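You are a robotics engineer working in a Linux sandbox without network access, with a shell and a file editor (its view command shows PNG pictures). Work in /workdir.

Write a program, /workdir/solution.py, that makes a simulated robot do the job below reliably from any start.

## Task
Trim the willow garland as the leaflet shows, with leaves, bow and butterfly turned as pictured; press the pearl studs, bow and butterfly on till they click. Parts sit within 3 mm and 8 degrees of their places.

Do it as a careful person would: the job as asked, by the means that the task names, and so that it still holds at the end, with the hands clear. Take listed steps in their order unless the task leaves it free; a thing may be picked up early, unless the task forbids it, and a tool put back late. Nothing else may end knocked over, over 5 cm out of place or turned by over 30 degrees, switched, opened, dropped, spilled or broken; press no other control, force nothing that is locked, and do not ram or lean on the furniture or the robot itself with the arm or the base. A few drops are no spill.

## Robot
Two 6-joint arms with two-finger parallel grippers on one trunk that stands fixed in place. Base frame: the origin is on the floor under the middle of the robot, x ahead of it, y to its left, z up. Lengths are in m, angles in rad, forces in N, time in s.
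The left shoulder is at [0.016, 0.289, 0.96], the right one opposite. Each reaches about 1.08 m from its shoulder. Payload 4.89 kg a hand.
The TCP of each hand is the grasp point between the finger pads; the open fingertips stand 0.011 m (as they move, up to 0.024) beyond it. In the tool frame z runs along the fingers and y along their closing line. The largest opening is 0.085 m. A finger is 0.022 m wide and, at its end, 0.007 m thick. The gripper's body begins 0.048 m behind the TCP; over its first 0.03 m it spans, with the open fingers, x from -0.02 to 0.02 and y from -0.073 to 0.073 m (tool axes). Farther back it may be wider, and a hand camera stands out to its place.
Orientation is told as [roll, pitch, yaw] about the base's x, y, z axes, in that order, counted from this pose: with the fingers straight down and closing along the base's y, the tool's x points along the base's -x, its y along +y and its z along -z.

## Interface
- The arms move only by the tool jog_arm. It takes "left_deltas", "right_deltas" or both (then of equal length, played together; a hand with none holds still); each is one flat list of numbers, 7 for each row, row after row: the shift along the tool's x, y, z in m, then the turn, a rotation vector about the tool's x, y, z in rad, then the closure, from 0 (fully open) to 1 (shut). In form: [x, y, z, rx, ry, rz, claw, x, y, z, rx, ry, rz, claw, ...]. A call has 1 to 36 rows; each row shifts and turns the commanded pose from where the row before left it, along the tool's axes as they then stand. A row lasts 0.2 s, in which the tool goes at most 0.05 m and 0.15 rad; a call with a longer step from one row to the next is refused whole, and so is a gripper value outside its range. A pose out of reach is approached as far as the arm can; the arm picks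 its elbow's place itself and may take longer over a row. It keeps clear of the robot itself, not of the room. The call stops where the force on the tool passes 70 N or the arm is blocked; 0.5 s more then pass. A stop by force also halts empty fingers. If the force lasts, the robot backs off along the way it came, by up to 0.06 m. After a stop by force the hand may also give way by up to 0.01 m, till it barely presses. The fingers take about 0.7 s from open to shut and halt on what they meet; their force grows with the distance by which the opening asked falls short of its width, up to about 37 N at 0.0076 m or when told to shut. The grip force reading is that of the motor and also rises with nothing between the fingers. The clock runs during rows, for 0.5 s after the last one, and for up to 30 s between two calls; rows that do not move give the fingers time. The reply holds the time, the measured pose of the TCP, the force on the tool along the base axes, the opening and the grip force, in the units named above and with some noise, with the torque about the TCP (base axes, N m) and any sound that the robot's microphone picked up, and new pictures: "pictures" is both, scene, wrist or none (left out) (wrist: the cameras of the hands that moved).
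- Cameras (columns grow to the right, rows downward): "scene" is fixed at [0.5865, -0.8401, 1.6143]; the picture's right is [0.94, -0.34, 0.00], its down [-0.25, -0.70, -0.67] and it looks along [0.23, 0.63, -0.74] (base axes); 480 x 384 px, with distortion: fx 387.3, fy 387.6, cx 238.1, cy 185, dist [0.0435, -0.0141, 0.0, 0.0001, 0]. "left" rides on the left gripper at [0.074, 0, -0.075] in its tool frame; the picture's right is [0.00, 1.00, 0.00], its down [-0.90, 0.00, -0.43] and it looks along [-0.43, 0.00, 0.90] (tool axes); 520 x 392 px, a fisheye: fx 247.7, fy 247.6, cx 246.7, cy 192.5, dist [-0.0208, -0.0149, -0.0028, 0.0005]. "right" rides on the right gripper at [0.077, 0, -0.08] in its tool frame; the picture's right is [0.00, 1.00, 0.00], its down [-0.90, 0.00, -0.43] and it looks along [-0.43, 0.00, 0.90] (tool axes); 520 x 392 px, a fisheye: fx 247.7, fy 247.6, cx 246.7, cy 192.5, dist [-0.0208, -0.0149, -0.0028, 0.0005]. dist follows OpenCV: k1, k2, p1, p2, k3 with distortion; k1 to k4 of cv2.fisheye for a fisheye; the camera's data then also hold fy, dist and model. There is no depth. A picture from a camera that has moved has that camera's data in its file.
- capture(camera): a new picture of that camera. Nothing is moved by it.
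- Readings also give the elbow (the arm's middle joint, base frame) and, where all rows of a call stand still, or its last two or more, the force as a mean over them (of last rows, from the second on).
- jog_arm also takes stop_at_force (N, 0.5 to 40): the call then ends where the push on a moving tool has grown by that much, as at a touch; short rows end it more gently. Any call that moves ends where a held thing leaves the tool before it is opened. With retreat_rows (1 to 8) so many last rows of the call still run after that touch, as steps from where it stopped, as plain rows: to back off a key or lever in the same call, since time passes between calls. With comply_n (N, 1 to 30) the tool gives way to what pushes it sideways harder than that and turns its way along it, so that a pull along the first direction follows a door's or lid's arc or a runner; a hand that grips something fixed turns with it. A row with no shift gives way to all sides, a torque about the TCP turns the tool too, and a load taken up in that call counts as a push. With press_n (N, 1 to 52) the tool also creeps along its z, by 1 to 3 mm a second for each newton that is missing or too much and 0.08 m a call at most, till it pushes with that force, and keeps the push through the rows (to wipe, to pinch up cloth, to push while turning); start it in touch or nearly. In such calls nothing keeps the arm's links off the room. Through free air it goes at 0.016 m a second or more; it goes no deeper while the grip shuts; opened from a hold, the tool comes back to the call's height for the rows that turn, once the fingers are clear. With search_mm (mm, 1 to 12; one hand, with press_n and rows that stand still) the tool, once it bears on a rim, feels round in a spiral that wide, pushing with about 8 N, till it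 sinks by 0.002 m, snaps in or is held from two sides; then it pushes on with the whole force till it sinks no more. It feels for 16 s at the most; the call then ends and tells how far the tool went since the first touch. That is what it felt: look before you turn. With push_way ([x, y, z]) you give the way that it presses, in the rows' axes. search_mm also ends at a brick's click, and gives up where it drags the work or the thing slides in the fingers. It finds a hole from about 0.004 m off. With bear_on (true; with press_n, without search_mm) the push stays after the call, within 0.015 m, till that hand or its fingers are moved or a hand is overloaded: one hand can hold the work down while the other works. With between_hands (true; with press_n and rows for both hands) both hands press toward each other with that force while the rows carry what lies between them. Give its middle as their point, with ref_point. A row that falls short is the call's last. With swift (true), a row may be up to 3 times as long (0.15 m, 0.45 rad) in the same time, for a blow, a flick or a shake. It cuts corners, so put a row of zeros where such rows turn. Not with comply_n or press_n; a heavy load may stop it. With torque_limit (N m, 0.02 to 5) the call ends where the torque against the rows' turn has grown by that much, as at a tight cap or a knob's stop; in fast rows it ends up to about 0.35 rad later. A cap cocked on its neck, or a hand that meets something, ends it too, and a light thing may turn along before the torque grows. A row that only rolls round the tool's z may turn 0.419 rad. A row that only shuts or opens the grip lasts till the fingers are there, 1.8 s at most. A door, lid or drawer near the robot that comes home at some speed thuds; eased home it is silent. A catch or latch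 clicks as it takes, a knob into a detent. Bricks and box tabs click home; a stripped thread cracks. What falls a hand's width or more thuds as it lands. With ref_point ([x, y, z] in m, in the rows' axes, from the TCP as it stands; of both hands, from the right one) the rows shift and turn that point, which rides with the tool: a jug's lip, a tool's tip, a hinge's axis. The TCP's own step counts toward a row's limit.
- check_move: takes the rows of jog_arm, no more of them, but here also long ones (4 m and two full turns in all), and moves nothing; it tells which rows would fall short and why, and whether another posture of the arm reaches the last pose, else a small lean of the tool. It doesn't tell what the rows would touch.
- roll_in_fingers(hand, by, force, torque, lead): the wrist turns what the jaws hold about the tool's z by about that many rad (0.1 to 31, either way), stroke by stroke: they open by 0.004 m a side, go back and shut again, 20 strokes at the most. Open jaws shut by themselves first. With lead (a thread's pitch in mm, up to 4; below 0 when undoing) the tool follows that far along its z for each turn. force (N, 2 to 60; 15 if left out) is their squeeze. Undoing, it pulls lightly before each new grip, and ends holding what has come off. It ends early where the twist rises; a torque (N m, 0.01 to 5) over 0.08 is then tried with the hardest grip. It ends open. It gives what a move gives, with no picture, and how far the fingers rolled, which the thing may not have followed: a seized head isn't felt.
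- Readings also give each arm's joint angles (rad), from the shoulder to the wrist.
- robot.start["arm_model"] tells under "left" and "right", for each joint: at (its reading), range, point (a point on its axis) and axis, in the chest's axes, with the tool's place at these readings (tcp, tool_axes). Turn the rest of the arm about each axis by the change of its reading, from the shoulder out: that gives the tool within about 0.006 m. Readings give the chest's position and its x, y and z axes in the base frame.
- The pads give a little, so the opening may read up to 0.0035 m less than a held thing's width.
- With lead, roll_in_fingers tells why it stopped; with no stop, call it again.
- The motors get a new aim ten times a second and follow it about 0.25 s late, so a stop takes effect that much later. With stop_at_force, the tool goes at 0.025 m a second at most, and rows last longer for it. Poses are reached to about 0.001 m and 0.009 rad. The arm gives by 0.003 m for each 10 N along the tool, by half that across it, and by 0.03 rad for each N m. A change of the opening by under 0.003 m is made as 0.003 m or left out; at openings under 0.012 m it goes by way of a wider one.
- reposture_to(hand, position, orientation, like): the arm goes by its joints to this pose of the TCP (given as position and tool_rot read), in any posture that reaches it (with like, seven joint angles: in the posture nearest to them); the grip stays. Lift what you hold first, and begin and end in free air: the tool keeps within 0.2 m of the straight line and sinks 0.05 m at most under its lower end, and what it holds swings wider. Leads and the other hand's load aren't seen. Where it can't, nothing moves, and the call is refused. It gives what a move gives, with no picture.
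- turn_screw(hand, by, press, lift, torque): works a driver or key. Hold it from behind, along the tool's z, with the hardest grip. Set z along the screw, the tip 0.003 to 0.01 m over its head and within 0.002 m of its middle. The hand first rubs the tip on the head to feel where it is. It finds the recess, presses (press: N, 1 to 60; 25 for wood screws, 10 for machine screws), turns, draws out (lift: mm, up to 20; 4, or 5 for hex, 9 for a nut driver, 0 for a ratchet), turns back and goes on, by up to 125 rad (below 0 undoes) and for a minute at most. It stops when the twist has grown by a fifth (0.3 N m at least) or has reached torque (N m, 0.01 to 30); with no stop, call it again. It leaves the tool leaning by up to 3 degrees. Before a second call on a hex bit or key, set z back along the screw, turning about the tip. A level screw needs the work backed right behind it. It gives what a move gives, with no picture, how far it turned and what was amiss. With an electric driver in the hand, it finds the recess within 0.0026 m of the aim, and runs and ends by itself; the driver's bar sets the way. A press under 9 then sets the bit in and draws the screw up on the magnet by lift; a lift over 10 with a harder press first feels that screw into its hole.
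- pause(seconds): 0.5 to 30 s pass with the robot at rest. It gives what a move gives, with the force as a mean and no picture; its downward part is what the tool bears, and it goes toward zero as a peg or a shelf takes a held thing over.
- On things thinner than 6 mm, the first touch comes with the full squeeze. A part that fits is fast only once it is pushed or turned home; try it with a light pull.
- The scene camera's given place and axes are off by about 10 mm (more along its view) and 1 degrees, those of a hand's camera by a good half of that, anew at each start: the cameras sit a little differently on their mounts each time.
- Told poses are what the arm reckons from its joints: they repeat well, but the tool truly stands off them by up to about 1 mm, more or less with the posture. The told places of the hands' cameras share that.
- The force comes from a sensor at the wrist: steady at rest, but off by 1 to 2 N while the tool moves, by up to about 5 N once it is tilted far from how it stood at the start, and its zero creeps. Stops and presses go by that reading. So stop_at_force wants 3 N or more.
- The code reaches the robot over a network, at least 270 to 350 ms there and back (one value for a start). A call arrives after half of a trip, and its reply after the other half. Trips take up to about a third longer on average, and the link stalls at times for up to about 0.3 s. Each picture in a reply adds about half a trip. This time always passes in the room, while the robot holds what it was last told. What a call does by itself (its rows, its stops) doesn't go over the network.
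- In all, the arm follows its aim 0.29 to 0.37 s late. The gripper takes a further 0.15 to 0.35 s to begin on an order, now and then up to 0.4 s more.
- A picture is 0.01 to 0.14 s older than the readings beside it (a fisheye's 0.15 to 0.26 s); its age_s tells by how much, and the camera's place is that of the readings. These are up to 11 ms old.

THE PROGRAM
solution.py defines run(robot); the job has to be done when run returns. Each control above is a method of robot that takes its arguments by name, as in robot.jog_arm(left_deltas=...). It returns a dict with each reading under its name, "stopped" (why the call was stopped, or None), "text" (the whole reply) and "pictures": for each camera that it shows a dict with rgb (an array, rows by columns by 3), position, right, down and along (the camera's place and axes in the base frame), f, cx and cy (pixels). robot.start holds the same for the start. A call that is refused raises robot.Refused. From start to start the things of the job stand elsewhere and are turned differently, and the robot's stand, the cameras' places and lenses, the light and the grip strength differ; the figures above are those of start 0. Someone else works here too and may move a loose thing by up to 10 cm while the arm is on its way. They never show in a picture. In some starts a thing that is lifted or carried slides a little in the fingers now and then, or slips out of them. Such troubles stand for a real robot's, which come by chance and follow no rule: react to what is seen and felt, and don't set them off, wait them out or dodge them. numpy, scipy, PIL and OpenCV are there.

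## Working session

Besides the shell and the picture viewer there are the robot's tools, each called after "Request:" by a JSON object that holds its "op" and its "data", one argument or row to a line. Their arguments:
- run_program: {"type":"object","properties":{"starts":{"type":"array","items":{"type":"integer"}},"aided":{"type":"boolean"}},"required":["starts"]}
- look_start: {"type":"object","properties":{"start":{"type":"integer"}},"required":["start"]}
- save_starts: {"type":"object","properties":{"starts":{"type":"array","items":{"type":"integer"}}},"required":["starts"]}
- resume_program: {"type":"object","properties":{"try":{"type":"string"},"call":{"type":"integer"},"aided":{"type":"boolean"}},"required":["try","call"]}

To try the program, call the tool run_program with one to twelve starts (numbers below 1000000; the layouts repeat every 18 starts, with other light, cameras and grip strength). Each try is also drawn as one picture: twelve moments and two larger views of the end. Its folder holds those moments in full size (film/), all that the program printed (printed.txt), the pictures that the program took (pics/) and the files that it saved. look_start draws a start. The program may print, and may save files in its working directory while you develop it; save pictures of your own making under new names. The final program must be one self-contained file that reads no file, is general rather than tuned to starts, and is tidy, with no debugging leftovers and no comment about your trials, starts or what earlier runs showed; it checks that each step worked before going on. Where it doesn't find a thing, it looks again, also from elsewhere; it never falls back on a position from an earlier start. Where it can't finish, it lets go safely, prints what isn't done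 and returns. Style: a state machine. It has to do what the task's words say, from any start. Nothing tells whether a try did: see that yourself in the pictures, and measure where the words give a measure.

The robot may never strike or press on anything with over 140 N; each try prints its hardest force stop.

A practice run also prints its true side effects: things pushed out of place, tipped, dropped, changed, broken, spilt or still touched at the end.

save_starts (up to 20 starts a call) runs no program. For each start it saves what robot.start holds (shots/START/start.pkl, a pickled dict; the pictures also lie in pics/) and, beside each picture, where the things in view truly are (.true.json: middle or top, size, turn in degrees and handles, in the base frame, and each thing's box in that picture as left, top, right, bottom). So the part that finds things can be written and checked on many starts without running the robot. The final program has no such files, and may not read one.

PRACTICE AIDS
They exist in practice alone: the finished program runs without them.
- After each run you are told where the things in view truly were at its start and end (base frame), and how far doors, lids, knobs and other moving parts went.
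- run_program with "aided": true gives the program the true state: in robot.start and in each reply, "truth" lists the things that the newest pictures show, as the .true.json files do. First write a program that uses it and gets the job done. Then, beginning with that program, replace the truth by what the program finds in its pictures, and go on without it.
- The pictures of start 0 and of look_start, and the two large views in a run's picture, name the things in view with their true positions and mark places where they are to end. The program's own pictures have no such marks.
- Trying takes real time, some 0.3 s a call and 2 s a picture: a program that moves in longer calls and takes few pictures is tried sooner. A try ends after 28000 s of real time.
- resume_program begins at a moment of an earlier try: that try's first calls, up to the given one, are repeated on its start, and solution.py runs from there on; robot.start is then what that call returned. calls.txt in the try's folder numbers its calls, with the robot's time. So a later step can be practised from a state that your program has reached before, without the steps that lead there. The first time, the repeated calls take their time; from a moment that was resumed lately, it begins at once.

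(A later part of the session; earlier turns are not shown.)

```bash
cd /workdir; cat src/e_see.py
```

```text
# ---------------------------------------------------------------- the ring

RING_RADIUS, WILLOW_RADIUS, SEAT_HEIGHT = 0.1048, 0.018, 0.034


def seat_on(ring, seat):
    """A seat's frame: on top of its disc, with x pointing out from the ring's middle."""
    angle = seat * math.pi / 4
    return ring @ Pose.flat(RING_RADIUS * heading(angle), angle)


@functools.cache
def seat_model(seat, stack):
    """What shows best of a seat with these parts on it, in the seat's frame."""
    if not stack:
        return {0: ORANGE_SEAT, 4: TEAL_SEAT}.get(seat, PEG)
    layers, colours, base = [], {"ground": WILLOW}, 0.0
    for kind in stack:
        if kind is not PEARL:
            layers, colours = [], {"ground": WILLOW}
        for layer in kind.model.layers:
            names = [face and kind.name + face for face in (layer.top, layer.side)]
            layers.append(Layer(layer.outline, base + layer.low, base + layer.high, *names))
        colours.update({kind.name + face: kind.model.colours[face] for face in kind.model.faces[1:]})
        base += kind.model.height / MM
    if not stack[-1].snaps:
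        layers += [dataclasses.replace(layer, low=max(layer.low, base)) for layer in PEG.layers[1:]]
        colours.update({face: PEG.colours[face] for face in ("shaft", "tip")})
    return Model(*layers, **colours)


def blob_middles(evidence):
    mask = cv2.morphologyEx((evidence > 0.5).astype(np.uint8), cv2.MORPH_OPEN, np.ones((3, 3), np.uint8))
    _, _, stats, middles = cv2.connectedComponentsWithStats(mask)
    return middles[1:][stats[1:, cv2.CC_STAT_AREA] > 25]


class Garland:
    """The ring and the parts that are on it."""

    def __init__(self):
        self.pose = None
        self.stacks = [()] * 8

    @property
    def table(self):
        return self.pose.p[2] - SEAT_HEIGHT

    def distance(self, points):
        """How far points are from the willow, seen from above."""
        return np.abs(np.linalg.norm((points - self.pose.p)[..., :2], axis=-1) - RING_RADIUS) - WILLOW_RADIUS

    def things(self, stacks, but=None):
        """The poses and models of the seats and of some stacks of parts on them."""
        for seat, stack in enumerate(stacks):
            pose = seat_on(self.pose, seat)
            if seat != but:
                yield pose, seat_model(seat, ())
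                for kind in stack:
                    yield pose, kind.model
                    pose = pose.shifted(UP * kind.model.height)

    def place_on(self, seat, level=None):
        """Where a part belongs that goes on this seat next, or at a level of its stack."""
        return seat_on(self.pose, seat).shifted(UP * sum(kind.model.height for kind in self.stacks[seat][:level]))

    def bears(self, pose, seat):
        """Whether a part in that pose is on a seat's peg."""
        offset = pose.p - self.place_on(seat).p
        return length(offset[:2]) < 4 * MM and offset[2] > -5 * MM and pose.lean < 0.35

    def in_sight(self, view, ring):
        """The seats that a view has clear before it."""
        seats = []
        for seat, stack in enumerate(self.stacks):
            pose = seat_on(ring, seat)
            core = pose.place([[x, y, z] for x in (-0.009, 0.009) for y in (-0.009, 0.009)
                               for z in (0.0, seat_model(seat, stack).height)])
            if view.shows(core, 4).all() and unit(view.camera.p - pose.p)[2] > 0.5:
                seats.append(seat)
        return seats

    def sightings(self, view, ring, reach, exact=True):
        """The pixels of the seats that show in a view near where they should, by seat."""
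        found = {}
        for seat in self.in_sight(view, ring):
            stack = self.stacks[seat]
            model, pose = seat_model(seat, stack), seat_on(ring, seat)
            likeness, pose = seek(view, model, pose, reach)
            if likeness < 0.33:
                continue
            if exact:
                twists = across_sight(view, pose.p) + ([AXES[5]] if stack else [])
                pose, _ = fit([view], model, pose, twists, blurs=(1.0, 0.0))
            found[seat] = view.project(pose.p)
        return found

    def discover(self, view):
        """The ring's pose from a view of its orange and teal seats, or None."""
        best, most = None, 4
        for orange, teal in itertools.product(*[blob_middles(view.tinted(tint) * ~view.hidden)
                                                for tint in (ORANGE, TEAL)]):
            ends = view.meet([orange, teal], view.camera.p[2] - 1.0) - view.camera.p
            drop = 2 * RING_RADIUS / max(length(ends[0] - ends[1]), 1e-6)
            ring = Pose.flat(view.camera.p + drop * ends.mean(axis=0), math.atan2(*(ends[0] - ends[1])[1::-1]))
            expected, slack = (self.pose.p[2], 0.035) if self.pose else (view.camera.p[2] - 0.3, 0.17)
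            if abs(ring.p[2] - expected) > slack:
                continue
            found = self.sightings(view, ring, 12, exact=False)
            ring, agreed = self.matched(view, ring, found, 2.5, axes=(0, 1, 2, 5))
            if len(agreed) > most:
                best, most = ring, len(agreed)
        return best

    @staticmethod
    def matched(view, ring, found, tolerance, favourite=None, axes=(0, 1, 5)):
        """The ring shifted and turned to fit the sightings, and the seats that agree with it."""
        if len(found) < 2:
            return ring, []
        seats = list(found)
        weights = np.array([[2.0 if seat == favourite else 1.0] for seat in seats])

        def moved(x):
            return ring.moved(x @ np.eye(6)[list(axes)])

        def misses(x):
            return view.project([seat_on(moved(x), seat).p for seat in seats]) - [found[seat] for seat in seats]

        x = np.zeros(len(axes))
        for scale in (3.0, 0.7):
            x = least_squares(lambda x: (weights * misses(x)).ravel(), x, loss="cauchy", f_scale=scale,
                              x_scale=MM).x
        return moved(x), [seat for seat, miss in zip(seats, misses(x)) if length(miss) < tolerance]

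    def follow(self, view, favourite=None, without=None):
        """Measures the ring anew near where it was; tells whether the view showed it."""
        for reach in (12, 32):
            found = self.sightings(view, self.pose, reach)
            found.pop(without, None)
            ring, agreed = self.matched(view, self.pose, found, 1.6, favourite)
            fewest = 2 if length(ring.p - self.pose.p) < 4 * MM else 3
            if len(agreed) >= max(fewest, 0.6 * len(found)):
                self.pose = ring
                return True
        return False


def adjusted(views, sightings, mount, ring):
    """The camera's mount and the ring's pose that best explain the seats' pixels, and the misses left."""
    pixels = np.array([pixel for found in sightings for pixel in found.values()])

    def unpack(x):
        return Pose(x[:3], turn(x[3:6])), ring.moved(np.array([*x[6:9], 0, 0, x[9]]))

    def misses(x):
        new_mount, new_ring = unpack(x)
        seats = np.array([seat_on(new_ring, seat).p for seat in range(8)])
        return np.concatenate([view.lens.project((view.told @ new_mount).local(seats[list(found)]))
                               for view, found in zip(views, sightings)]) - pixels

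    x = np.r_[mount.p, turn_vector(mount.R), np.zeros(4)]
    for scale in (4.0, 0.5):
        x = least_squares(lambda x: np.r_[misses(x).ravel(), 10 * x[:6]], x, loss="cauchy", f_scale=scale,
                          x_scale=MM).x
    return *unpack(x), np.linalg.norm(misses(x), axis=1)


def calibrated(garland, views):
    """A hand camera's true mount and the ring's pose from views all round it; None if they disagree."""
    mount, ring, sightings = Pose.flat([0, 0, 0]), garland.pose, []
    for view in views:
        view.camera = view.told
        start = garland.discover(view)
        sightings.append(garland.sightings(view, start, 5, exact=False) if start else {})
    for reach in (20, 8, 4, None):
        if sum(map(len, sightings)) < 5:
            return None
        mount, ring, misses = adjusted(views, sightings, mount, ring)
        for view in views:
            view.camera = view.told @ mount
        if reach:
            sightings = [garland.sightings(view, ring, reach, exact=reach < 5) for view in views]
    enough = sum(len(found) >= 3 for found in sightings) >= 4
    return (mount, ring) if enough and np.percentile(misses, 80) < 1.0 else None


# ---------------------------------------------------------------- loose parts

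@dataclass(eq=False)
class Part:
    kind: Kind
    pose: Pose
    likeness: float = 1.0
    shifted: bool = False      # the robot has put it where it is
    views: list = None         # for a stray, which does not stand upright on the table: the views of it

    @property
    def sort(self):
        """Its kind when it stands upright."""
        return self.kind.upright or self.kind

    def matches(self, other, slack=6 * MM):
        return self.kind is other.kind and length(self.pose.p - other.pose.p) < slack


class Plan:
    """A view redrawn from straight above, as if everything lay at one height."""
    STEP = 1.5 * MM

    def __init__(self, view, height):
        reach = 1.3 * (view.camera.p[2] - height)
        axis = np.arange(-reach, reach, self.STEP)
        x, y = np.meshgrid(view.camera.p[0] + axis, view.camera.p[1] + axis)
        self.points = np.dstack([x, y, np.full(x.shape, height)])
        self.pixels = view.project(self.points).astype(np.float32)
        self.shown = view.shows(self.points, 3) & (np.hypot(*np.meshgrid(axis, axis)) < reach)

    def redraw(self, image):
        return cv2.remap(image, self.pixels, None, cv2.INTER_LINEAR, borderMode=cv2.BORDER_REPLICATE)

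    def spots(self, evidence, radius):
        """The places where a patch of about that radius stands out."""
        evidence, size = self.redraw(evidence), round(2.2 * radius / self.STEP) | 1
        evidence = cv2.blur(evidence, (3, 3))
        evidence = cv2.morphologyEx(evidence, cv2.MORPH_TOPHAT, np.ones((size, size), np.uint8)) * self.shown
        evidence = cv2.blur(cv2.blur(np.minimum(evidence, 1), (size // 2 | 1,) * 2), (size // 2 | 1,) * 2)
        peaks = (evidence == cv2.dilate(evidence, np.ones((size, size), np.uint8))) & (evidence > 0.14)
        return self.points[peaks & self.shown]


def measured(views, kind, pose, axes=(0, 1, 5)):
    """The part with its pose fitted along some axes; its likeness is that of the poorest view."""
    axes = [axis for axis in axes if kind.period or axis != 5]
    pose, patches = fit(views, kind.model, pose, AXES[axes], blurs=(1.2, 0.0))
    return Part(kind, pose, min(patch.likeness(pose) for patch in patches))


def yaws_of(kind):
    return np.radians(np.linspace(0, kind.period, max(kind.period // 10, 5) if kind.period else 1, endpoint=False))


def pixel_reach(view, point, slack):
    return math.ceil(slack * view.lens.focal[0] / length(point - view.camera.p))


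def recognised(view, kind, near, slack, least=None):
    """The upright part that a view shows within slack of a pose, with the yaw nearest to the pose's; or None."""
    likeness, pose = max((seek(view, kind.model, Pose.flat(near.p, near.yaw + yaw), pixel_reach(view, near.p, slack))
                          for yaw in yaws_of(kind)), key=lambda found: found[0])
    if likeness < 0.45:
        return None
    part = measured([view], kind, pose)
    if kind.period:
        part.pose = Pose.flat(part.pose.p, near.yaw + wrap(part.pose.yaw - near.yaw, math.radians(kind.period)))
    clear = view.shows(part.pose.place(kind.model.hull * [0.6, 0.6, 1])).mean() > 0.85
    return part if clear and part.likeness > (least or kind.like_enough) else None


def in_hand(view, kind, tool, expected):
    """A held part, which may have slid along the pads or turned between them."""
    closing = tool.R[:, 1]
    along = unit(np.cross(closing, UP))
    twists = [np.r_[SHIFT * way, 0, 0, 0] for way in (along, closing, UP)] + [np.r_[0, 0, 0, TURN * closing], AXES[5]]
    if kind is PEARL:
        patch = Patch(view, kind.model, expected, margin=20)
        poses = {slide: expected.shifted(along * slide * MM) for slide in np.arange(-28, 29) / 4}
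        return max((Part(kind, pose, 0.1 + patch.outline_share(pose) - 0.02 * abs(slide))
                    for slide, pose in poses.items()), key=lambda part: part.likeness)
    best = None
    for pitch in (0.0, 0.15, -0.15):
        start = expected.moved(np.r_[0, 0, 0, pitch * closing])
        pose, patches = fit([view], kind.model, seek(view, kind.model, start, 14)[1], twists,
                            slack=(50, 5, 20, 50, 50), blurs=(2.5, 1.2, 0.0))
        part = Part(kind, pose, patches[0].likeness(pose))
        if best is None or part.likeness > best.likeness:
            best = part
        if best.likeness > 0.9 or length(expected.twist_to(best.pose) * [1, 1, 0, 0.03, 0.03, 0]) < 1.2 * MM:
            break
    slid = np.abs(expected.twist_to(best.pose)[:5] / [2.2 * MM, 2.2 * MM, 2.2 * MM, 0.03, 0.03]).max() > 1
    return best if slid else measured([view], kind, Pose.flat(expected.p, best.pose.yaw))


def parts_in(view, kinds, garland):
    """The parts of some kinds that seem to stand on the table in a view."""
    plan, parts = Plan(view, garland.table + 6 * MM), []
    for kind, look in ((kind, look) for kind in kinds for look in kind.looks):
        for x, y, _ in plan.spots(view.tinted(look.model.tint), kind.model.radius):
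            point = np.array([x, y, garland.table])
            if garland.distance(point) < -5 * MM:
                continue
            found = recognised(view, look, Pose.flat(point), 0.6 * kind.model.radius + 6 * MM)
            part = found and dataclasses.replace(found, kind=kind)
            if part and garland.distance(part.pose.p) > 0 and not any(map(part.matches, parts)):
                parts.append(part)
    return parts


def standing(views, kinds, garland):
    """The upright parts on which two views agree, best first."""
    sightings, parts = [part for view in views for part in parts_in(view, kinds, garland)], []
    for part in sorted(sightings, key=lambda part: -part.likeness):
        twins = sorted(twin.likeness for twin in sightings if part.matches(twin))
        if len(twins) > 1 and not any(part.matches(other, 12 * MM) for other in parts):
            parts.append(Part(part.kind, part.pose, twins[-2]))
    return sorted(parts, key=lambda part: -part.likeness)


# ---------------------------------------------------------------- strays

def hints(views, kind, garland, known):
    """Where the views agree that something other than the known things (pose, model) has a kind's tint."""
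    model, heights = kind.model, garland.table + np.arange(6, 76, 4) * MM
    others = [pose.place(layer.corners) for pose, thing in known if thing is model for layer in thing.layers]
    rays = []
    for view in views:
        masked = copy.copy(view)
        masked.hide(others, 1)
        for spot in Plan(view, heights[0]).spots(view.tinted(model.tint) * ~masked.hidden, model.radius):
            rays.append((view, np.array([view.meet(view.project(spot), height) for height in heights])))
    crossings = []
    for (one, first), (other, second) in itertools.combinations(rays, 2):
        gaps = np.linalg.norm(first - second, axis=1)
        point = (first + second)[gaps.argmin()] / 2
        propped = point[2] < garland.table + 0.025 or garland.distance(point) < 0.035
        if one is not other and propped and gaps.min() < 2 * MM + 0.15 * model.radius:
            crossings.append(point)
    points = []
    for point in sorted(crossings, key=lambda point: -promise(views, kind, point)):
        if all(length((point - other)[:2]) > model.radius for other in points):
            points.append(point)
    return points


def promise(views, kind, point):
    """How well the tint round a point fills a disc of the part's size, and no more, over the best views."""
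    rim = kind.model.radius * np.array([heading(k * math.pi / 12) for k in range(24)])
    fills = [0.0, 0.0]
    for view in views:
        points = point + np.multiply.outer([0.15, 0.35, 0.55, 0.75, 1.5], rim)
        if view.shows(points[:4]).all():
            u, v = np.moveaxis(view.project(points).astype(np.float32), -1, 0)
            tint = cv2.remap(view.tinted(kind.model.tint), u, v, cv2.INTER_LINEAR).clip(0, 1)
            fills.append(tint[:4].mean() - 0.5 * tint[4].mean())
    return sum(sorted(fills)[-3:])


def crossing(views, points, weights):
    """The point nearest to the lines from the views' cameras through some points."""
    normal, target = 1e-3 * np.eye(3), 1e-3 * np.mean(points, axis=0)
    for view, point, weight in zip(views, points, weights):
        sight = unit(point - view.camera.p)
        across = weight * (np.eye(3) - np.outer(sight, sight))
        normal, target = normal + across, target + across @ point
    return np.linalg.solve(normal, target)


def lies(views, kind, middle, leans, slack):
    """Poses that a part may have near a point, each with its likeness over the views; best first."""
    rated = []
    for lean, yaw in itertools.product(leans, yaws_of(kind)):
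        R = turn(lean) @ turn(UP * yaw)
        pose = Pose(middle - R[:, 2] * kind.model.height / 2, R)
        found = [seek(view, kind.model, pose, pixel_reach(view, middle, slack)) for view in views]
        scores = np.clip([likeness for likeness, _ in found], 0, 1)
        rated.append((scores.mean(), Pose(crossing(views, [pose.p for _, pose in found], scores ** 4), R)))
    return sorted(rated, key=lambda entry: -entry[0])


def best_fit(views, kind, starts, axes):
    """The part that fits the views best, from some start poses; its likeness is the mean over the views."""
    twists, parts = AXES[[axis for axis in axes if kind.period or axis != 5]], []
    for start in starts:
        pose, patches = fit(views, kind.model, start, twists, blurs=(2.0, 1.0, 0.0))
        parts.append(Part(kind, pose, np.mean([patch.likeness(pose) for patch in patches])))
    return max(parts, key=lambda part: part.likeness)


def lying_at(views, kind, point, table):
    """A part of a kind near a point, flat on the table or else propped up anyhow; or None."""
    level = lies(views, kind, point, [np.zeros(3)], 0.6 * kind.model.radius + 3 * MM)
    if level[0][0] < 0.35:
        return None
    part = best_fit(views, kind, [pose.at_height(table) for _, pose in level[:2]], (0, 1, 5))
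    if part.likeness < 0.93:
        leans = [lean * heading(k * math.pi / 3) for lean in (0.3, 0.65) for k in range(6)]
        leaning = lies(views, kind, level[0][1].p + UP * kind.model.height / 2, leans, 4 * MM)
        propped = best_fit(views, kind, [pose for _, pose in level[:1] + leaning[:2]], range(6))
        raised = propped.pose.lean > 0.06 or propped.pose.p[2] > table + 2 * MM
        if raised and propped.likeness > part.likeness + 0.04:
            part, propped.views = propped, views
    if kind.upright:
        part.views = views
    return part


def stray_at(views, kind, point, table):
    """The part of a kind, upright or fallen, that best explains what the views show at a point; or None."""
    views = [view for view in views if view.shows(point, 12)]
    views = sorted(views, key=lambda view: length(view.camera.p - point))[:4]
    ways = (kind, *(fallen for fallen in FALLEN if fallen.upright is kind)) if len(views) > 1 else ()

    def merit(part):
        inner = [Patch(view, part.kind.model, part.pose).inner_likeness(part.pose) for view in views]
        return part.likeness + (0.5 * np.mean(inner) if kind.shows_in_shade else 0.0)

    best = max(filter(None, (lying_at(views, way, point, table) for way in ways)), key=merit, default=None)
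    return best if best and best.likeness > kind.like_enough - 0.05 else None


def sought(views, kind, garland, parts, count):
    """Up to count parts of a kind, however they lie, that are neither on the ring nor among the known parts."""
    known = [*garland.things(garland.stacks), *((part.pose, part.kind.model) for part in parts)]
    places, found = [pose.p for pose, model in known if model is kind.model], []
    for point in hints(views, kind, garland, known)[:count + 4]:
        part = stray_at(views, kind, point, garland.table)
        if part and all(length(part.pose.p - place) > 9 * MM for place in places):
            found.append(part)
            places.append(part.pose.p)
        if sum(part.likeness > kind.like_enough + 0.12 for part in found) >= count:
            break
    return found
```

```bash
cd /workdir; for s in 56 63 68 72; do echo "#### $s"; awk '/@@ TEST/{n=NR} {a[NR]=$0} END{}' runs/017_start$s/trace.txt; grep -n '@@\|sought\|!!' runs/017_start$s/trace.txt | cut -c1-220; done; cat dev/lib.py; cat dev/t23.py; cat dev/sh.py
```

```text
#### 56
84:@@ TEST leaf pair 7 16
86:  !! the leaf pair slipped out
89:     s43-46 sought [leaf pair 0.94 (784.9,-182.2) z21 lean30 yaw96] 24s
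99:  !! the leaf pair had to be set straight
102:     s49-52 sought [leaf pair 0.97 (751.8,-280.0) z0 lean0 yaw2] 13s
104:@@ OK leaf pair
164:@@ TEST purple flower 3 11
166:  !! the purple flower slipped out
169:     s67-70 sought 0s
171:     s71-84 sought [purple flower 0.96 (754.0,341.8) z0 lean0 yaw10] 8s
173:@@ OK purple flower
215:@@ TEST pink flower 7 7
217:  !! the pink flower slipped out
220:     s95-98 sought [pink flower 0.75 (838.6,13.1) z22 lean56 yaw49] 15s
275:  !! no pink flower was found within reach
277:     s111-116 sought 18s
278:     s117-122 sought 10s
280:  !! no pink flower was found within reach
282:@@ FAILED pink flower (cut short) no pink flower was found within reach
332:@@ TEST pearl stud 4 9
334:  !! the pearl stud slipped out
337:     s133-136 sought [pearl stud 0.97 (895.7,-342.0) z0 lean0 yaw0] 2s
339:@@ OK pearl stud
442:@@ TEST bow 4 10
444:  !! the bow slipped out
447:     s157-160 sought [bow 0.95 (773.1,130.1) z0 lean0 yaw-137] 2s
449:@@ OK bow
#### 63
65:@@ TEST leaf pair 5 11
67:  !! the leaf pair slipped out
70:     s39-42 sought [leaf pair 0.97 (794.0,-263.3) z0 lean0 yaw110] 12s
72:@@ OK leaf pair
131:@@ TEST purple flower 8 10
133:  !! the purple flower slipped out
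136:     s57-60 sought [purple flower 0.90 (905.9,60.8) z11 lean27 yaw7] 11s
241:  !! no purple flower was found within reach
243:     s85-98 sought [purple flower 0.68 (909.9,66.1) z0 lean0 yaw7] 23s
245:@@ OK purple flower
246:  !! no purple flower was found within reach
248:     s99-104 sought 19s
249:     s105-110 sought [purple flower 0.69 (911.1,64.7) z0 lean0 yaw6] 9s
251:  !! no purple flower was found within reach
253:     s111-124 sought [purple flower 0.71 (911.3,64.3) z0 lean0 yaw7] 12s
255:  !! no purple flower was found within reach
#### 68
31:@@ TEST leaf pair 7 7
33:  !! the leaf pair slipped out
36:     s31-34 sought [leaf pair 0.98 (770.3,8.6) z0 lean0 yaw129] 13s
38:@@ OK leaf pair
98:@@ TEST lace frill 8 11
100:  !! the lace frill slipped out
103:     s49-52 sought [lace frill 0.82 (821.9,-185.3) z0 lean0 yaw2] 12s
105:@@ OK lace frill
233:@@ TEST yellow flower 4 9
235:  !! the yellow flower slipped out
238:     s83-86 sought [yellow flower 0.97 (918.7,-242.2) z0 lean0 yaw32] 5s
240:@@ OK yellow flower
309:@@ TEST pearl stud 5 8
311:  !! the pearl stud slipped out
314:     s101-104 sought 33s
316:     s105-118 sought [pearl stud 0.96 (723.4,-185.5) z0 lean0 yaw0] 8s
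318:@@ OK pearl stud
348:@@ TEST pearl stud 3 6
350:  !! the pearl stud slipped out
353:     s125-128 sought [pearl stud 0.93 (682.7,55.6) z0 lean0 yaw0] 6s
355:@@ OK pearl stud
400:  !! no pearl stud was found within reach
402:     s137-142 sought [pearl stud 0.94 (682.4,55.8) z0 lean0 yaw0] 6s
404:  !! no pearl stud was found within reach
406:     s143-156 sought [pearl stud 0.95 (686.6,49.1) z3 lean39 yaw6] 12s
408:  !! no pearl stud was found within reach
410:     s157-162 sought [pearl stud 0.95 (682.7,55.7) z0 lean0 yaw0] 6s
412:  !! no pearl stud was found within reach
#### 72
40:@@ TEST leaf pair 4 8
42:  !! the leaf pair slipped out
45:     s33-36 sought [overturned leaf pair 0.73 (790.7,-221.0) z3 lean37 yaw5] 20s
82:  !! no leaf pair was found within reach
84:     s45-58 sought 16s
85:     s59-72 sought [leaf pair 0.90 (791.5,-234.3) z0 lean0 yaw180] 23s
87:@@ OK leaf pair
98:     s75-78 sought [leaf pair 0.97 (702.0,-323.0) z0 lean0 yaw50] 15s
124:@@ TEST lace frill 11 11
126:  !! the lace frill slipped out
129:     s85-88 sought [lace frill 0.73 (817.5,-197.3) z34 lean1 yaw2] 17s
133:@@ OK lace frill
192:@@ TEST pink flower 1 7
194:  !! the pink flower slipped out
197:     s103-106 sought [pink flower 0.95 (693.4,79.0) z0 lean0 yaw54] 7s
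199:@@ OK pink flower
299:@@ TEST pearl stud 6 7
301:  !! the pearl stud slipped out
304:     s129-132 sought [pearl stud 0.76 (731.7,-227.7) z0 lean0 yaw0] 30s
306:@@ OK pearl stud
356:@@ TEST pearl stud 5 6
358:  !! the pearl stud slipped out
361:     s143-146 sought 35s
363:     s147-152 sought 39s
365:@@ OK pearl stud
390:  !! no pearl stud was found within reach
392:     s157-170 sought 58s
393:     s171-184 sought 47s
395:  !! no pearl stud was found within reach
397:     s185-190 sought [lying pearl stud 0.79 (732.6,-226.9) z0 lean0 yaw3] 41s
399:  !! no pearl stud was found within reach
401:     s191-204 sought 50s
402:     s205-218 sought [pearl stud 0.68 (803.4,45.6) z2 lean43 yaw2] 36s
404:  !! no pearl stud was found within reach
import sys,pickle,json,time,glob,os
sys.path.insert(0,"/workdir/dev")
for _f in sorted(glob.glob('/workdir/src/*.py')): exec(compile(open(_f).read(),_f,'exec'))
np.set_printoptions(precision=3,suppress=True,linewidth=170)
_L={}
def lens_of(p):
    k=(p['f'],p['cx'],p['cy'])
    if k not in _L: _L[k]=Lens(p)
    return _L[k]
def loadpic(path):
    p=json.load(open(path[:-4]+'.json')); p['rgb']=cv2.imread(path)[:,:,::-1].copy(); return p
def mkview(p,mount=None):
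    if isinstance(p,str): p=loadpic(p)
    return View(p,lens_of(p),mount)
def tile(ims,cols,size=None):
    if size: ims=[cv2.resize(i,None,fx=size/max(i.shape[:2]),fy=size/max(i.shape[:2]),interpolation=cv2.INTER_CUBIC) for i in ims]
    H=max(i.shape[0] for i in ims); W=max(i.shape[1] for i in ims)
    ims=[np.pad(i,((0,H-i.shape[0]),(0,W-i.shape[1]),(0,0))) for i in ims]
    while len(ims)%cols: ims.append(np.zeros_like(ims[0]))
    return np.vstack([np.hstack(ims[i:i+cols]) for i in range(0,len(ims),cols)])
def u8(im): return np.clip(im,0,255).astype(np.uint8)
def save(name,im): cv2.imwrite('/workdir/v/'+name+'.png',u8(im)[:,:,::-1])
def triple(p): return [u8(p.rgb),u8(p.drawn),u8(128+2*(p.rgb-p.drawn)*p.seen[...,None])]
def mount0(hand):
    x=pickle.load(open(f'/workdir/dev/mount0_{hand}.pkl','rb')); return Pose(x[:3],turn(x[3:6]))
def rect(v,pose,half=0.05,res=0.000125,grid=True):
    a=np.arange(-half,half,res); X,Y=np.meshgrid(a,-a)
    uv=v.project(pose.place(np.dstack([X,Y,0*X]))).astype(np.float32)
    im=u8(cv2.remap(v.rgb,uv[...,0],uv[...,1],cv2.INTER_CUBIC))
    if grid:
        for g in np.arange(-4,5)*0.01:
            k=int(round((g+half)/res))
            if 0<=k<len(a): im[k,::4]=255*(g==0); im[::4,k]=255*(g==0)
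    return im
def loadrun(d,cal=None):
    out=[]; L=pickle.load(open(d+'/log.pkl','rb')); n=int(d.split('start')[1])
    class R: start=pickle.load(open(f'/workdir/shots/{n}/start.pkl','rb'))
    A={h:Arm(R,h) for h in ('left','right')}
    G={h:white_balance([e for e in L if e['hand']==h and e['tag']=='ring'][0]['pic']['rgb']) for h in A}
    for e in L:
        h=e['hand']; v=View(e['pic'],A[h].lens,Pose(*cal[n,h][:2]) if cal else None,G[h]); v.tool=v.told@A[h].bracket.inverse()
        v.hide([v.tool.place(b) for b in hand_blocks(0.085)],2 if cal else 0); v.tag=e['tag']; v.hand=h; out.append(v)
    return out
def truth(n): return json.load(open(f'/workdir/shots/{n%18}/pics/000_scene.true.json'))['things']
def PP(x): return None if x is None else Pose(*x)
def shots(d):
    S=pickle.load(open(f'/workdir/runs/{d}/shots.pkl','rb'))
    for s in S:
        for k in ('tool','mount','ring','held'): s[k]=PP(s[k])
    return S
def sview(s,hide=True):
    v=View(s['pic'],lens_of(s['pic']),s['mount'],s['gains'])
    if hide: v.hide([s['tool'].place(b) for b in hand_blocks(s['opening'])],2)
    return v
def sgarland(s):
    g=Garland(); g.pose=s['ring']; g.stacks=[tuple(KINDS[k] for k in st) for st in s['stacks']]; return g
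exec(open('/workdir/dev/lib.py').read())
def show(views,found,name='a'):
    ims=[]
    for p in found:
        for v in (p.views or views)[:4]:
            pt=Patch(v,p.kind.model,p.pose,6); sh=pt.draw(p.pose); k=220/max(sh.shape[1:])
            im=cv2.resize(u8(v.rgb[pt.window]),None,fx=k,fy=k,interpolation=cv2.INTER_CUBIC).copy()
            pt.softness=0.5; m=cv2.resize(1-pt.draw(p.pose)[0],None,fx=k,fy=k,interpolation=cv2.INTER_CUBIC)>0.5
            cv2.drawContours(im,cv2.findContours(m.astype(np.uint8),cv2.RETR_LIST,cv2.CHAIN_APPROX_NONE)[0],-1,(255,0,0),1); ims.append(im)
    if ims: save(name,tile(ims,6))
def desc(p,g): return '%s %.2f %s z%.1f lean%.0f yaw%.0f %s'%(p.kind.name,p.likeness,np.round(p.pose.p[:2]*1000,1),1000*(p.pose.p[2]-g.table),math.degrees(p.pose.lean),math.degrees(p.pose.yaw),'stray' if p.views else 'flat')
if __name__=='__main__':
    allf=[]; S=None
    for a in sys.argv[1:]:
        if 'start' in a: S=shots(a); continue
        i,j=map(int,a.split('-')); V=[sview(s) for s in S[i:j+1]]; g=sgarland(S[j]); kind=(KINDS+FALLEN)[S[i]['task']['kind']]; kind=kind.upright or kind; t0=time.time()
        print(a,'hints',[np.round((p-[0,0,g.table])*1000).tolist() for p in hints(V,kind,g,list(g.things(g.stacks)))][:6])
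        F=sought(V,kind,g,[],1)
        for p in F: print('  ',desc(p,g)); p.views=p.views or V
        allf+=F; print('   %.0fs'%(time.time()-t0))
    show(V,allf)
exec(open('/workdir/dev/lib.py').read())
ims=[]; S=None
for a in sys.argv[1:]:
    if 'start' in a: S=shots(a); continue
    im=u8(S[int(a)]['pic']['rgb'][...,:3]).copy(); cv2.putText(im,a,(5,25),0,0.8,(255,255,0),2); ims.append(im)
save('a',tile(ims,3 if len(ims)>4 else 2))
```

```bash
cd /workdir; python dev/sh.py 017_start56 96 97 017_start63 58 60 017_start68 126 128 017_start72 130 132 144; cat src/d_arm.py
```

```text
# ---------------------------------------------------------------- the arms

FULLY_OPEN = 0.085
WRIST_TO_TCP, WRIST_AHEAD, WRIST_ASIDE = 0.242, 0.1, 0.134
LONGEST_STRETCH, WIDEST_ROLL = 0.81, 2.88
PARKING = np.array([0.44, 0.46])       # of the left hand; the right one's is opposite
STEEP = 0.55                           # the hand's lean from which on it is only taken up over the goal


class Halted(Exception):
    """A move through free air was stopped, or fell short."""


def finger_reach(opening):
    """How far the fingertips stand beyond the TCP."""
    return MM * float(np.interp(opening / MM, [0, 20, 40, 60, 85], [23.8, 24, 22.6, 18.7, 10.9]))


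def hand_blocks(opening):
    """The pads, their backs, the linkages and the body, each as eight corners in the tool frame."""
    gap, tip = opening / 2 / MM, finger_reach(opening) / MM
    wide = 45 + gap / 1.5
    ends = (((11, gap, gap + 7, tip), (11, gap, gap + 7, tip - 37.5)),
            ((7.5, gap + 7, gap + 14, tip - 6), (7.5, gap + 7, gap + 14, tip - 37.5)),
            ((13.5, gap, min(gap + 40, wide), tip - 37), (20, 5, wide, -48)),
            ((20, 0, wide, -48), (35, 0, wide, -78)))
    return [MM * np.array([[x, side * y, z] for half, inner, outer, z in block
                           for x in (-half, half) for y in (inner, outer)])
            for block in ends for side in (1, -1)]


CAMERA_BLOCK = MM * np.array([[x, y, z] for z in (-60, -110) for x in (35, 100) for y in (-25, 25)])
WRIST_BLOCK = MM * np.array([[x, y, z] for z, half in ((-90, 38), (-280, 62))
                             for x in (-half, half) for y in (-half, half)])


@functools.cache
def hand_points(opening, width):
    """Points spread through the hand, its camera, the wrist, and the pads once shut to a width; in the tool frame."""
    z, x, y = (np.linspace([1, 0], [0, 1], count) for count in (4, 5, 6))
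    weights = np.einsum("ai,bj,ck->abcijk", z, x, y).reshape(-1, 8)
    blocks = (*hand_blocks(opening), *hand_blocks(width)[:2], CAMERA_BLOCK, WRIST_BLOCK)
    return np.concatenate([weights @ block for block in blocks])


def attitude(yaw, tilt=0.0):
    """Tool axes: at yaw 0 the camera is on the robot's side; tilt swings the fingertips away from it."""
    return turn(UP * yaw) @ turn([0.0, -tilt, 0.0]) @ FINGERS_DOWN


def slant(pose):
    """How far the fingers lean from straight down."""
    return math.acos(min(1.0, -pose.R[2, 2]))


def unslanted(pose):
    """The pose, or the fingers straight down in its place if it is steep."""
    return Pose(pose.p, attitude(math.atan2(-pose.R[0, 1], pose.R[1, 1]))) if slant(pose) > STEEP else pose


class Arm:
    """One arm with its hand camera; aim is the pose that it was last told to take."""

    def __init__(self, robot, name):
        self.robot, self.name = robot, name
        self.side = 1 if name == "left" else -1
        self.base = np.add(robot.start["chest position"], robot.start["arm_model"][name]["point"][0])
        self.offset = np.zeros(3)
        self.clicked = False
        self.note(robot.start)
        self.aim = self.tool
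        self.asked = FULLY_OPEN
        picture = robot.start["pictures"][name]
        self.lens = Lens(picture)
        self.view = View(picture, self.lens)
        self.bracket = self.tool.inverse() @ self.view.told
        self.mount, self.gains = Pose.flat([0, 0, 0]), None

    def note(self, reply):
        angles = reply[self.name + "_tool_rot"]
        self.tool = Pose(reply[self.name + "_position"] + self.offset,
                         Rotation.from_euler("xyz", angles).as_matrix() @ FINGERS_DOWN)
        self.opening = reply[self.name + "_gripper_width"]
        self.clicked |= bool(re.search(r"heard:.*(snap|click)", reply.get("text", "")))
        self.reply = reply

    def posture(self, pose):
        """At a pose: the heading of the arm's plane, the wrist's roll against it, and the forearm's end in it."""
        wrist = pose.p - WRIST_TO_TCP * pose.R[:, 2] - self.base
        bearing = math.atan2(wrist[1], wrist[0]) + self.side * math.asin(min(1.0, WRIST_ASIDE / length(wrist[:2])))
        across = heading(bearing + math.pi / 2)
        ahead = unit(np.cross(pose.R[:, 2], across))
        roll = math.atan2(-ahead @ pose.R[:, 1], -ahead @ pose.R[:, 0])
        joint = wrist - WRIST_AHEAD * ahead
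        return bearing, roll, joint - across * (across @ joint)

    def strain(self, pose):
        """How awkward a pose is; infinite if it is out of reach, near the parked arm or has the forearm low."""
        bearing, roll, joint = self.posture(pose)
        stretch, sideways = length(joint), abs(pose.R[:, 2] @ heading(bearing + math.pi / 2))
        other_hand = PARKING * [1, -self.side]
        room = min(length((pose.p - back * pose.R[:, 2])[:2] - other_hand) for back in (0, WRIST_TO_TCP))
        if (abs(roll) > WIDEST_ROLL or stretch > LONGEST_STRETCH or sideways > 0.85
                or room < 0.3 or -self.side * bearing > 0.75 or (self.base + joint - pose.p)[2] < 0.1):
            return math.inf
        return 2.3 * slant(pose) + 0.1 * roll ** 2 + 20 * max(0.0, stretch - 0.79)

    def reaches(self, pose):
        return self.strain(pose) < math.inf

    def within_reach(self, pose):
        """The pose, drawn towards the arm's base as far as needed."""
        inward = unit((self.base - pose.p) * [1, 1, 0])
        for _ in range(60):
            if length(self.posture(pose)[2]) < LONGEST_STRETCH:
                break
            pose = pose.shifted(5 * MM * inward)
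        return pose

    def route(self, goal, height):
        """Poses that lead up to a safe height, across and down to the goal, within the wrist's range."""
        first, last = (pose.at_height(max(pose.p[2], height)) for pose in (self.aim, goal))
        start, end = unslanted(first), unslanted(last)
        swing = sum(self.posture(end)[:2]) - sum(self.posture(start)[:2])
        rest = Pose(start.p, turn(UP * swing) @ start.R).twist_to(end)
        count = max(1, math.ceil(max(length(rest[:3]) / 0.045, (abs(swing) + length(rest[3:])) / 0.135)))
        across = [Pose(start.p, turn(UP * swing * share) @ start.R).moved(rest * share)
                  for share in np.arange(count + 1) / count]
        if length(first.twist_to(last) * [1, 1, 1, 0.1, 0.1, 0.1]) < 0.02:
            across = []
        return [self.within_reach(pose) for pose in (first, *across, last)] + [goal]

    def rows(self, goals, step):
        rows, here = [], self.aim
        for goal in goals:
            twist = here.twist_to(goal)
            count = math.ceil(max(length(twist[:3]) / step, length(twist[3:]) / 0.14) - 1e-6)
            for _ in range(count):
                there = here.moved(twist / count)
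                change = here.inverse() @ there
                rows.append([*change.p, *turn_vector(change.R)])
                here = there
        return rows

    def play(self, rows, **options):
        """Runs rows and tells whether nothing stopped them; only a pressing or feeling hand may be stopped."""
        claw = 1.0 - self.asked / FULLY_OPEN
        flat = [float(number) for row in rows for number in (*row, claw)]
        self.note(self.robot.jog_arm(**{self.name + "_deltas": flat}, **options))
        for row in rows:
            self.aim = self.aim @ Pose(np.array(row[:3]), turn(row[3:]))
        stopped, short = self.reply["stopped"], length(self.aim.p - self.tool.p)
        pressing, feeling = "press_n" in options, "stop_at_force" in options or "torque_limit" in options
        if stopped or pressing or short > 3 * MM:
            self.aim = self.tool
        if not pressing and (not feeling if stopped else short > 15 * MM):
            raise Halted(stopped or "the pose is out of reach")
        return not stopped

    def move(self, *goals, step=0.047, still=0, **options):
        """Goes through the goals, then stands still for some rows; tells whether nothing stopped it."""
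        rows = self.rows(goals, step)
        rows += [[0.0] * 6] * (still if rows else max(still, 1))
        while len(rows) > 36:
            self.play(rows[:30])
            rows = rows[30:]
        return self.play(rows, **options)

    def settle(self, goal):
        """Comes down to the goal from just above it, making up for what the arm stood off its aim."""
        self.aim = Pose(self.tool.p, self.aim.R)
        return self.move(goal, step=3 * MM, still=1)

    def feel(self, goal, step=2.5 * MM, force=4.0):
        """Goes straight to the goal, or till it touches something; tells whether the way was free."""
        start = self.aim
        if self.move(goal, step=max(step, length(goal.p - start.p) / 30), stop_at_force=force):
            return True
        way = unit(goal.p - start.p)
        self.aim = Pose(start.p + way * (way @ (self.tool.p - start.p)), goal.R)
        return False

    def press(self, force, **options):
        """Pushes straight down; a hard push is eased off again."""
        for push in (force, 4) if force > 10 else (force,):
            self.move(still=5, press_n=push, push_way=(-self.aim.R[2]).tolist(), **options)

    def grip(self, opening):
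        self.asked = min(max(opening, 0.0), FULLY_OPEN)
        self.move(still=2)

    def look(self, *goals):
        """Goes through the goals and returns the hand camera's view from the last."""
        self.move(*goals, still=3, pictures="wrist")
        picture = self.reply["pictures"].get(self.name) or self.robot.capture(camera=self.name)["pictures"][self.name]
        if self.gains is None:
            self.gains = white_balance(picture["rgb"])
        self.view = View(picture, self.lens, self.mount, self.gains)
        tool = self.view.told @ self.bracket.inverse()
        self.offset = self.offset + tool.p - self.tool.p
        self.aim = self.tool = tool
        self.view.hide([tool.place(block) for block in hand_blocks(self.opening)], 2)
        return self.view

    def outlook(self, pose, bodies):
        """What the camera would have before it at a pose, with some bodies (tool frame) in the hand."""
        view = copy.copy(self.view)
        view.camera, view.hidden = pose @ self.bracket @ self.mount, ~self.lens.usable
        view.hide([pose.place(body) for body in (*hand_blocks(self.opening), *bodies)], 4)
        return view

    def camera_at(self, point, yaw=0.0, tilt=0.0):
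        R = attitude(yaw, tilt)
        return self.within_reach(Pose(point - R @ self.bracket.p, R))

    def aimed_at(self, point, yaw, tilt, distance, aside=0.0):
        """The pose from which the camera sees a point at a distance, aside (rad) from its axis."""
        sight = attitude(yaw, tilt) @ self.bracket.R @ [0.0, math.sin(aside), math.cos(aside)]
        return self.camera_at(point - distance * sight, yaw, tilt)
```

View /workdir/v/a.png

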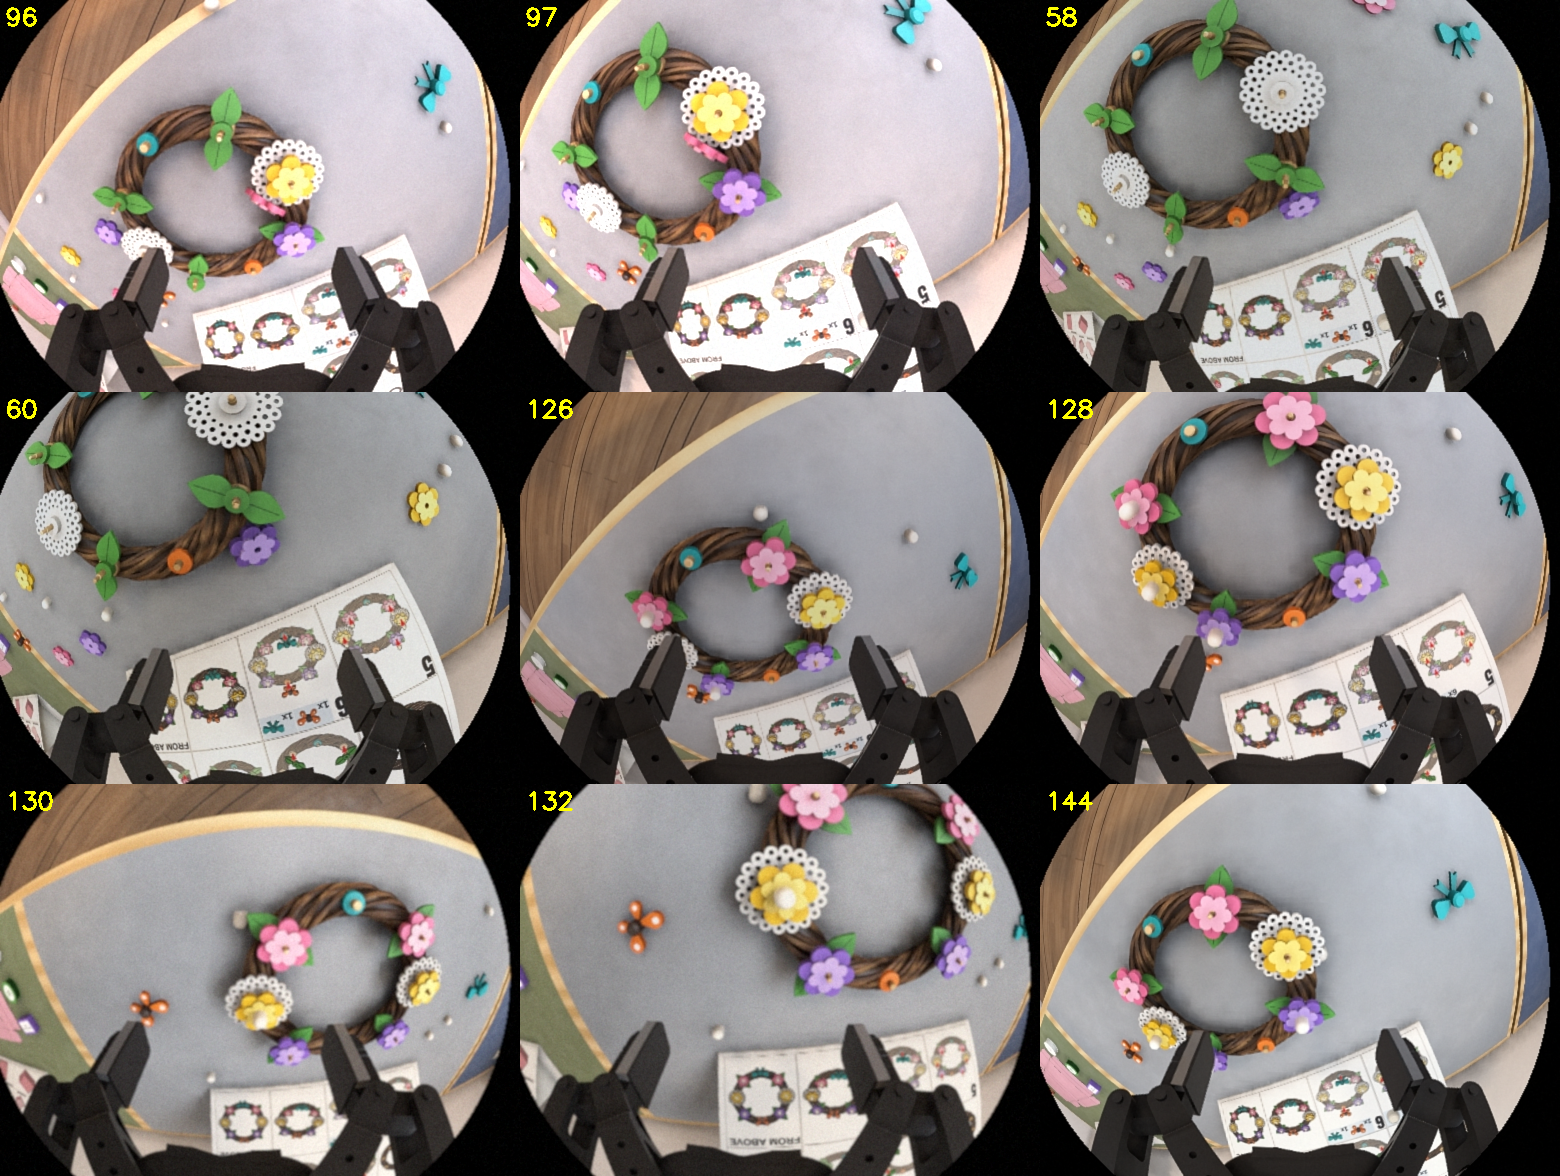

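```bash
cd /workdir; for d in runs/00[6-9]_* runs/01[0-6]_*; do [ -f $d/trace.txt ] || continue; grep -q '@@' $d/trace.txt && continue; if grep -q 'slipped out\|shifted off' $d/trace.txt; then echo "## $d"; grep -B4 -A4 'slipped out\|shifted off' $d/trace.txt | grep -v 'fit \|^  [a-z_]*$' | cut -c1-200; fi; done; ls runs | cut -d_ -f1 | uniq -c; cat src/a_geom.py | sed -n 1,60p
```

```text
## runs/010_start36
     #103 {'pictures': 'wrist'} h56.0 (108.1,-240.0) w0.0 F [0.0, 0.0, -1.0] the held thing left the tool
  !! the lace frill slipped out
== 336s right lace frill (954.5,-526.3) seat 6 yaw 340 tilt 0 spin -260 cost 0.1
## runs/010_start41
     #115 {'pictures': 'wrist'} h50.3 (-3.3,-108.5) w0.0 F [0.0, -0.0, -1.0] the held thing left the tool
  !! the purple flower slipped out
== 367s right purple flower (847.7,-372.4) seat 7 yaw 0 tilt 0 spin 60 cost 0.0
## runs/010_start43
  !! the pearl stud slipped out
== 728s right pearl stud (823.9,-2.9) seat 2 yaw 50 tilt 0 spin 240 cost 0.4
## runs/015_start78
     #170 HALT stopped in row 8 (right hand): the held thing left the tool; the commanded pose is now the measured one z117.8 w0.0 (913.5,-123.6) heard: thud
  !! the purple flower slipped out
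     s77 ring True 7 (0.2,0.6) -0.1deg
     s74-77 sought [purple flower 0.95 (936.5,-203.6) z0 lean0 yaw48] 2s
## runs/016_start1007
     #212 {'stop_at_force': 4.0} h11.7 (0.1,-0.1) w14.8 F [-0.0, 1.0, 2.0] touch
     #213 {'press_n': 8} h11.7 (0.1,-0.1) w14.8 F [-2.0, -0.0, 9.0] 
     #214 {'press_n': 8, 'search_mm': 4} h3.4 (-2.1,1.9) w0.0 F [0.0, 0.0, 1.0] the held thing left the tool
  !! the pearl stud slipped out
     #219 {'press_n': 5} z100.3 w0.0 F [-0.0, 1.0, 0.0] 
     #220 {'press_n': 25} z85.0 w0.0 F [-7.0, -2.0, 22.0] 
     #221 {'press_n': 4} z85.4 w0.0 F [-2.0, -0.0, 4.0] 
      1 002
      1 003
      1 004
      1 005
      1 006
     12 007
      2 008
      2 009
     12 010
      6 011
      1 012
      1 013
     12 014
     12 015
     12 016
      6 017
"""Trims a willow garland as its leaflet shows.

The hand cameras are first calibrated on the ring's pegs. Parts are found by fitting shape models to
the pictures. Each part is then taken, measured in the fingers, lowered over its peg by touch, pressed
till it clicks if it is a snap part, and checked from above. The class Job at the end is the state machine.
"""
import collections
import copy
import dataclasses
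import functools
import itertools
import math
import re
from dataclasses import dataclass

import cv2
import numpy as np
from scipy.optimize import least_squares, linear_sum_assignment
from scipy.spatial.transform import Rotation

MM = 0.001
UP = np.array([0.0, 0.0, 1.0])
FINGERS_DOWN = np.diag([-1.0, 1.0, -1.0])


# ---------------------------------------------------------------- geometry

def turn(vector):
    """The rotation matrix of a rotation vector."""
    return cv2.Rodrigues(np.asarray(vector, float))[0]


def turn_vector(matrix):
    return Rotation.from_matrix(matrix).as_rotvec()


def wrap(angle, period=2 * math.pi):
    return (angle + period / 2) % period - period / 2


def heading(angle):
    return np.array([math.cos(angle), math.sin(angle), 0.0])


def length(vector):
    return float(np.linalg.norm(vector))


def unit(vector):
    return vector / np.linalg.norm(vector, axis=-1, keepdims=True)


@dataclass
class Pose:
    """A frame: its origin p and its axes, the columns of R."""
    p: np.ndarray
    R: np.ndarray

    @staticmethod
    def flat(p, yaw=0.0):
```

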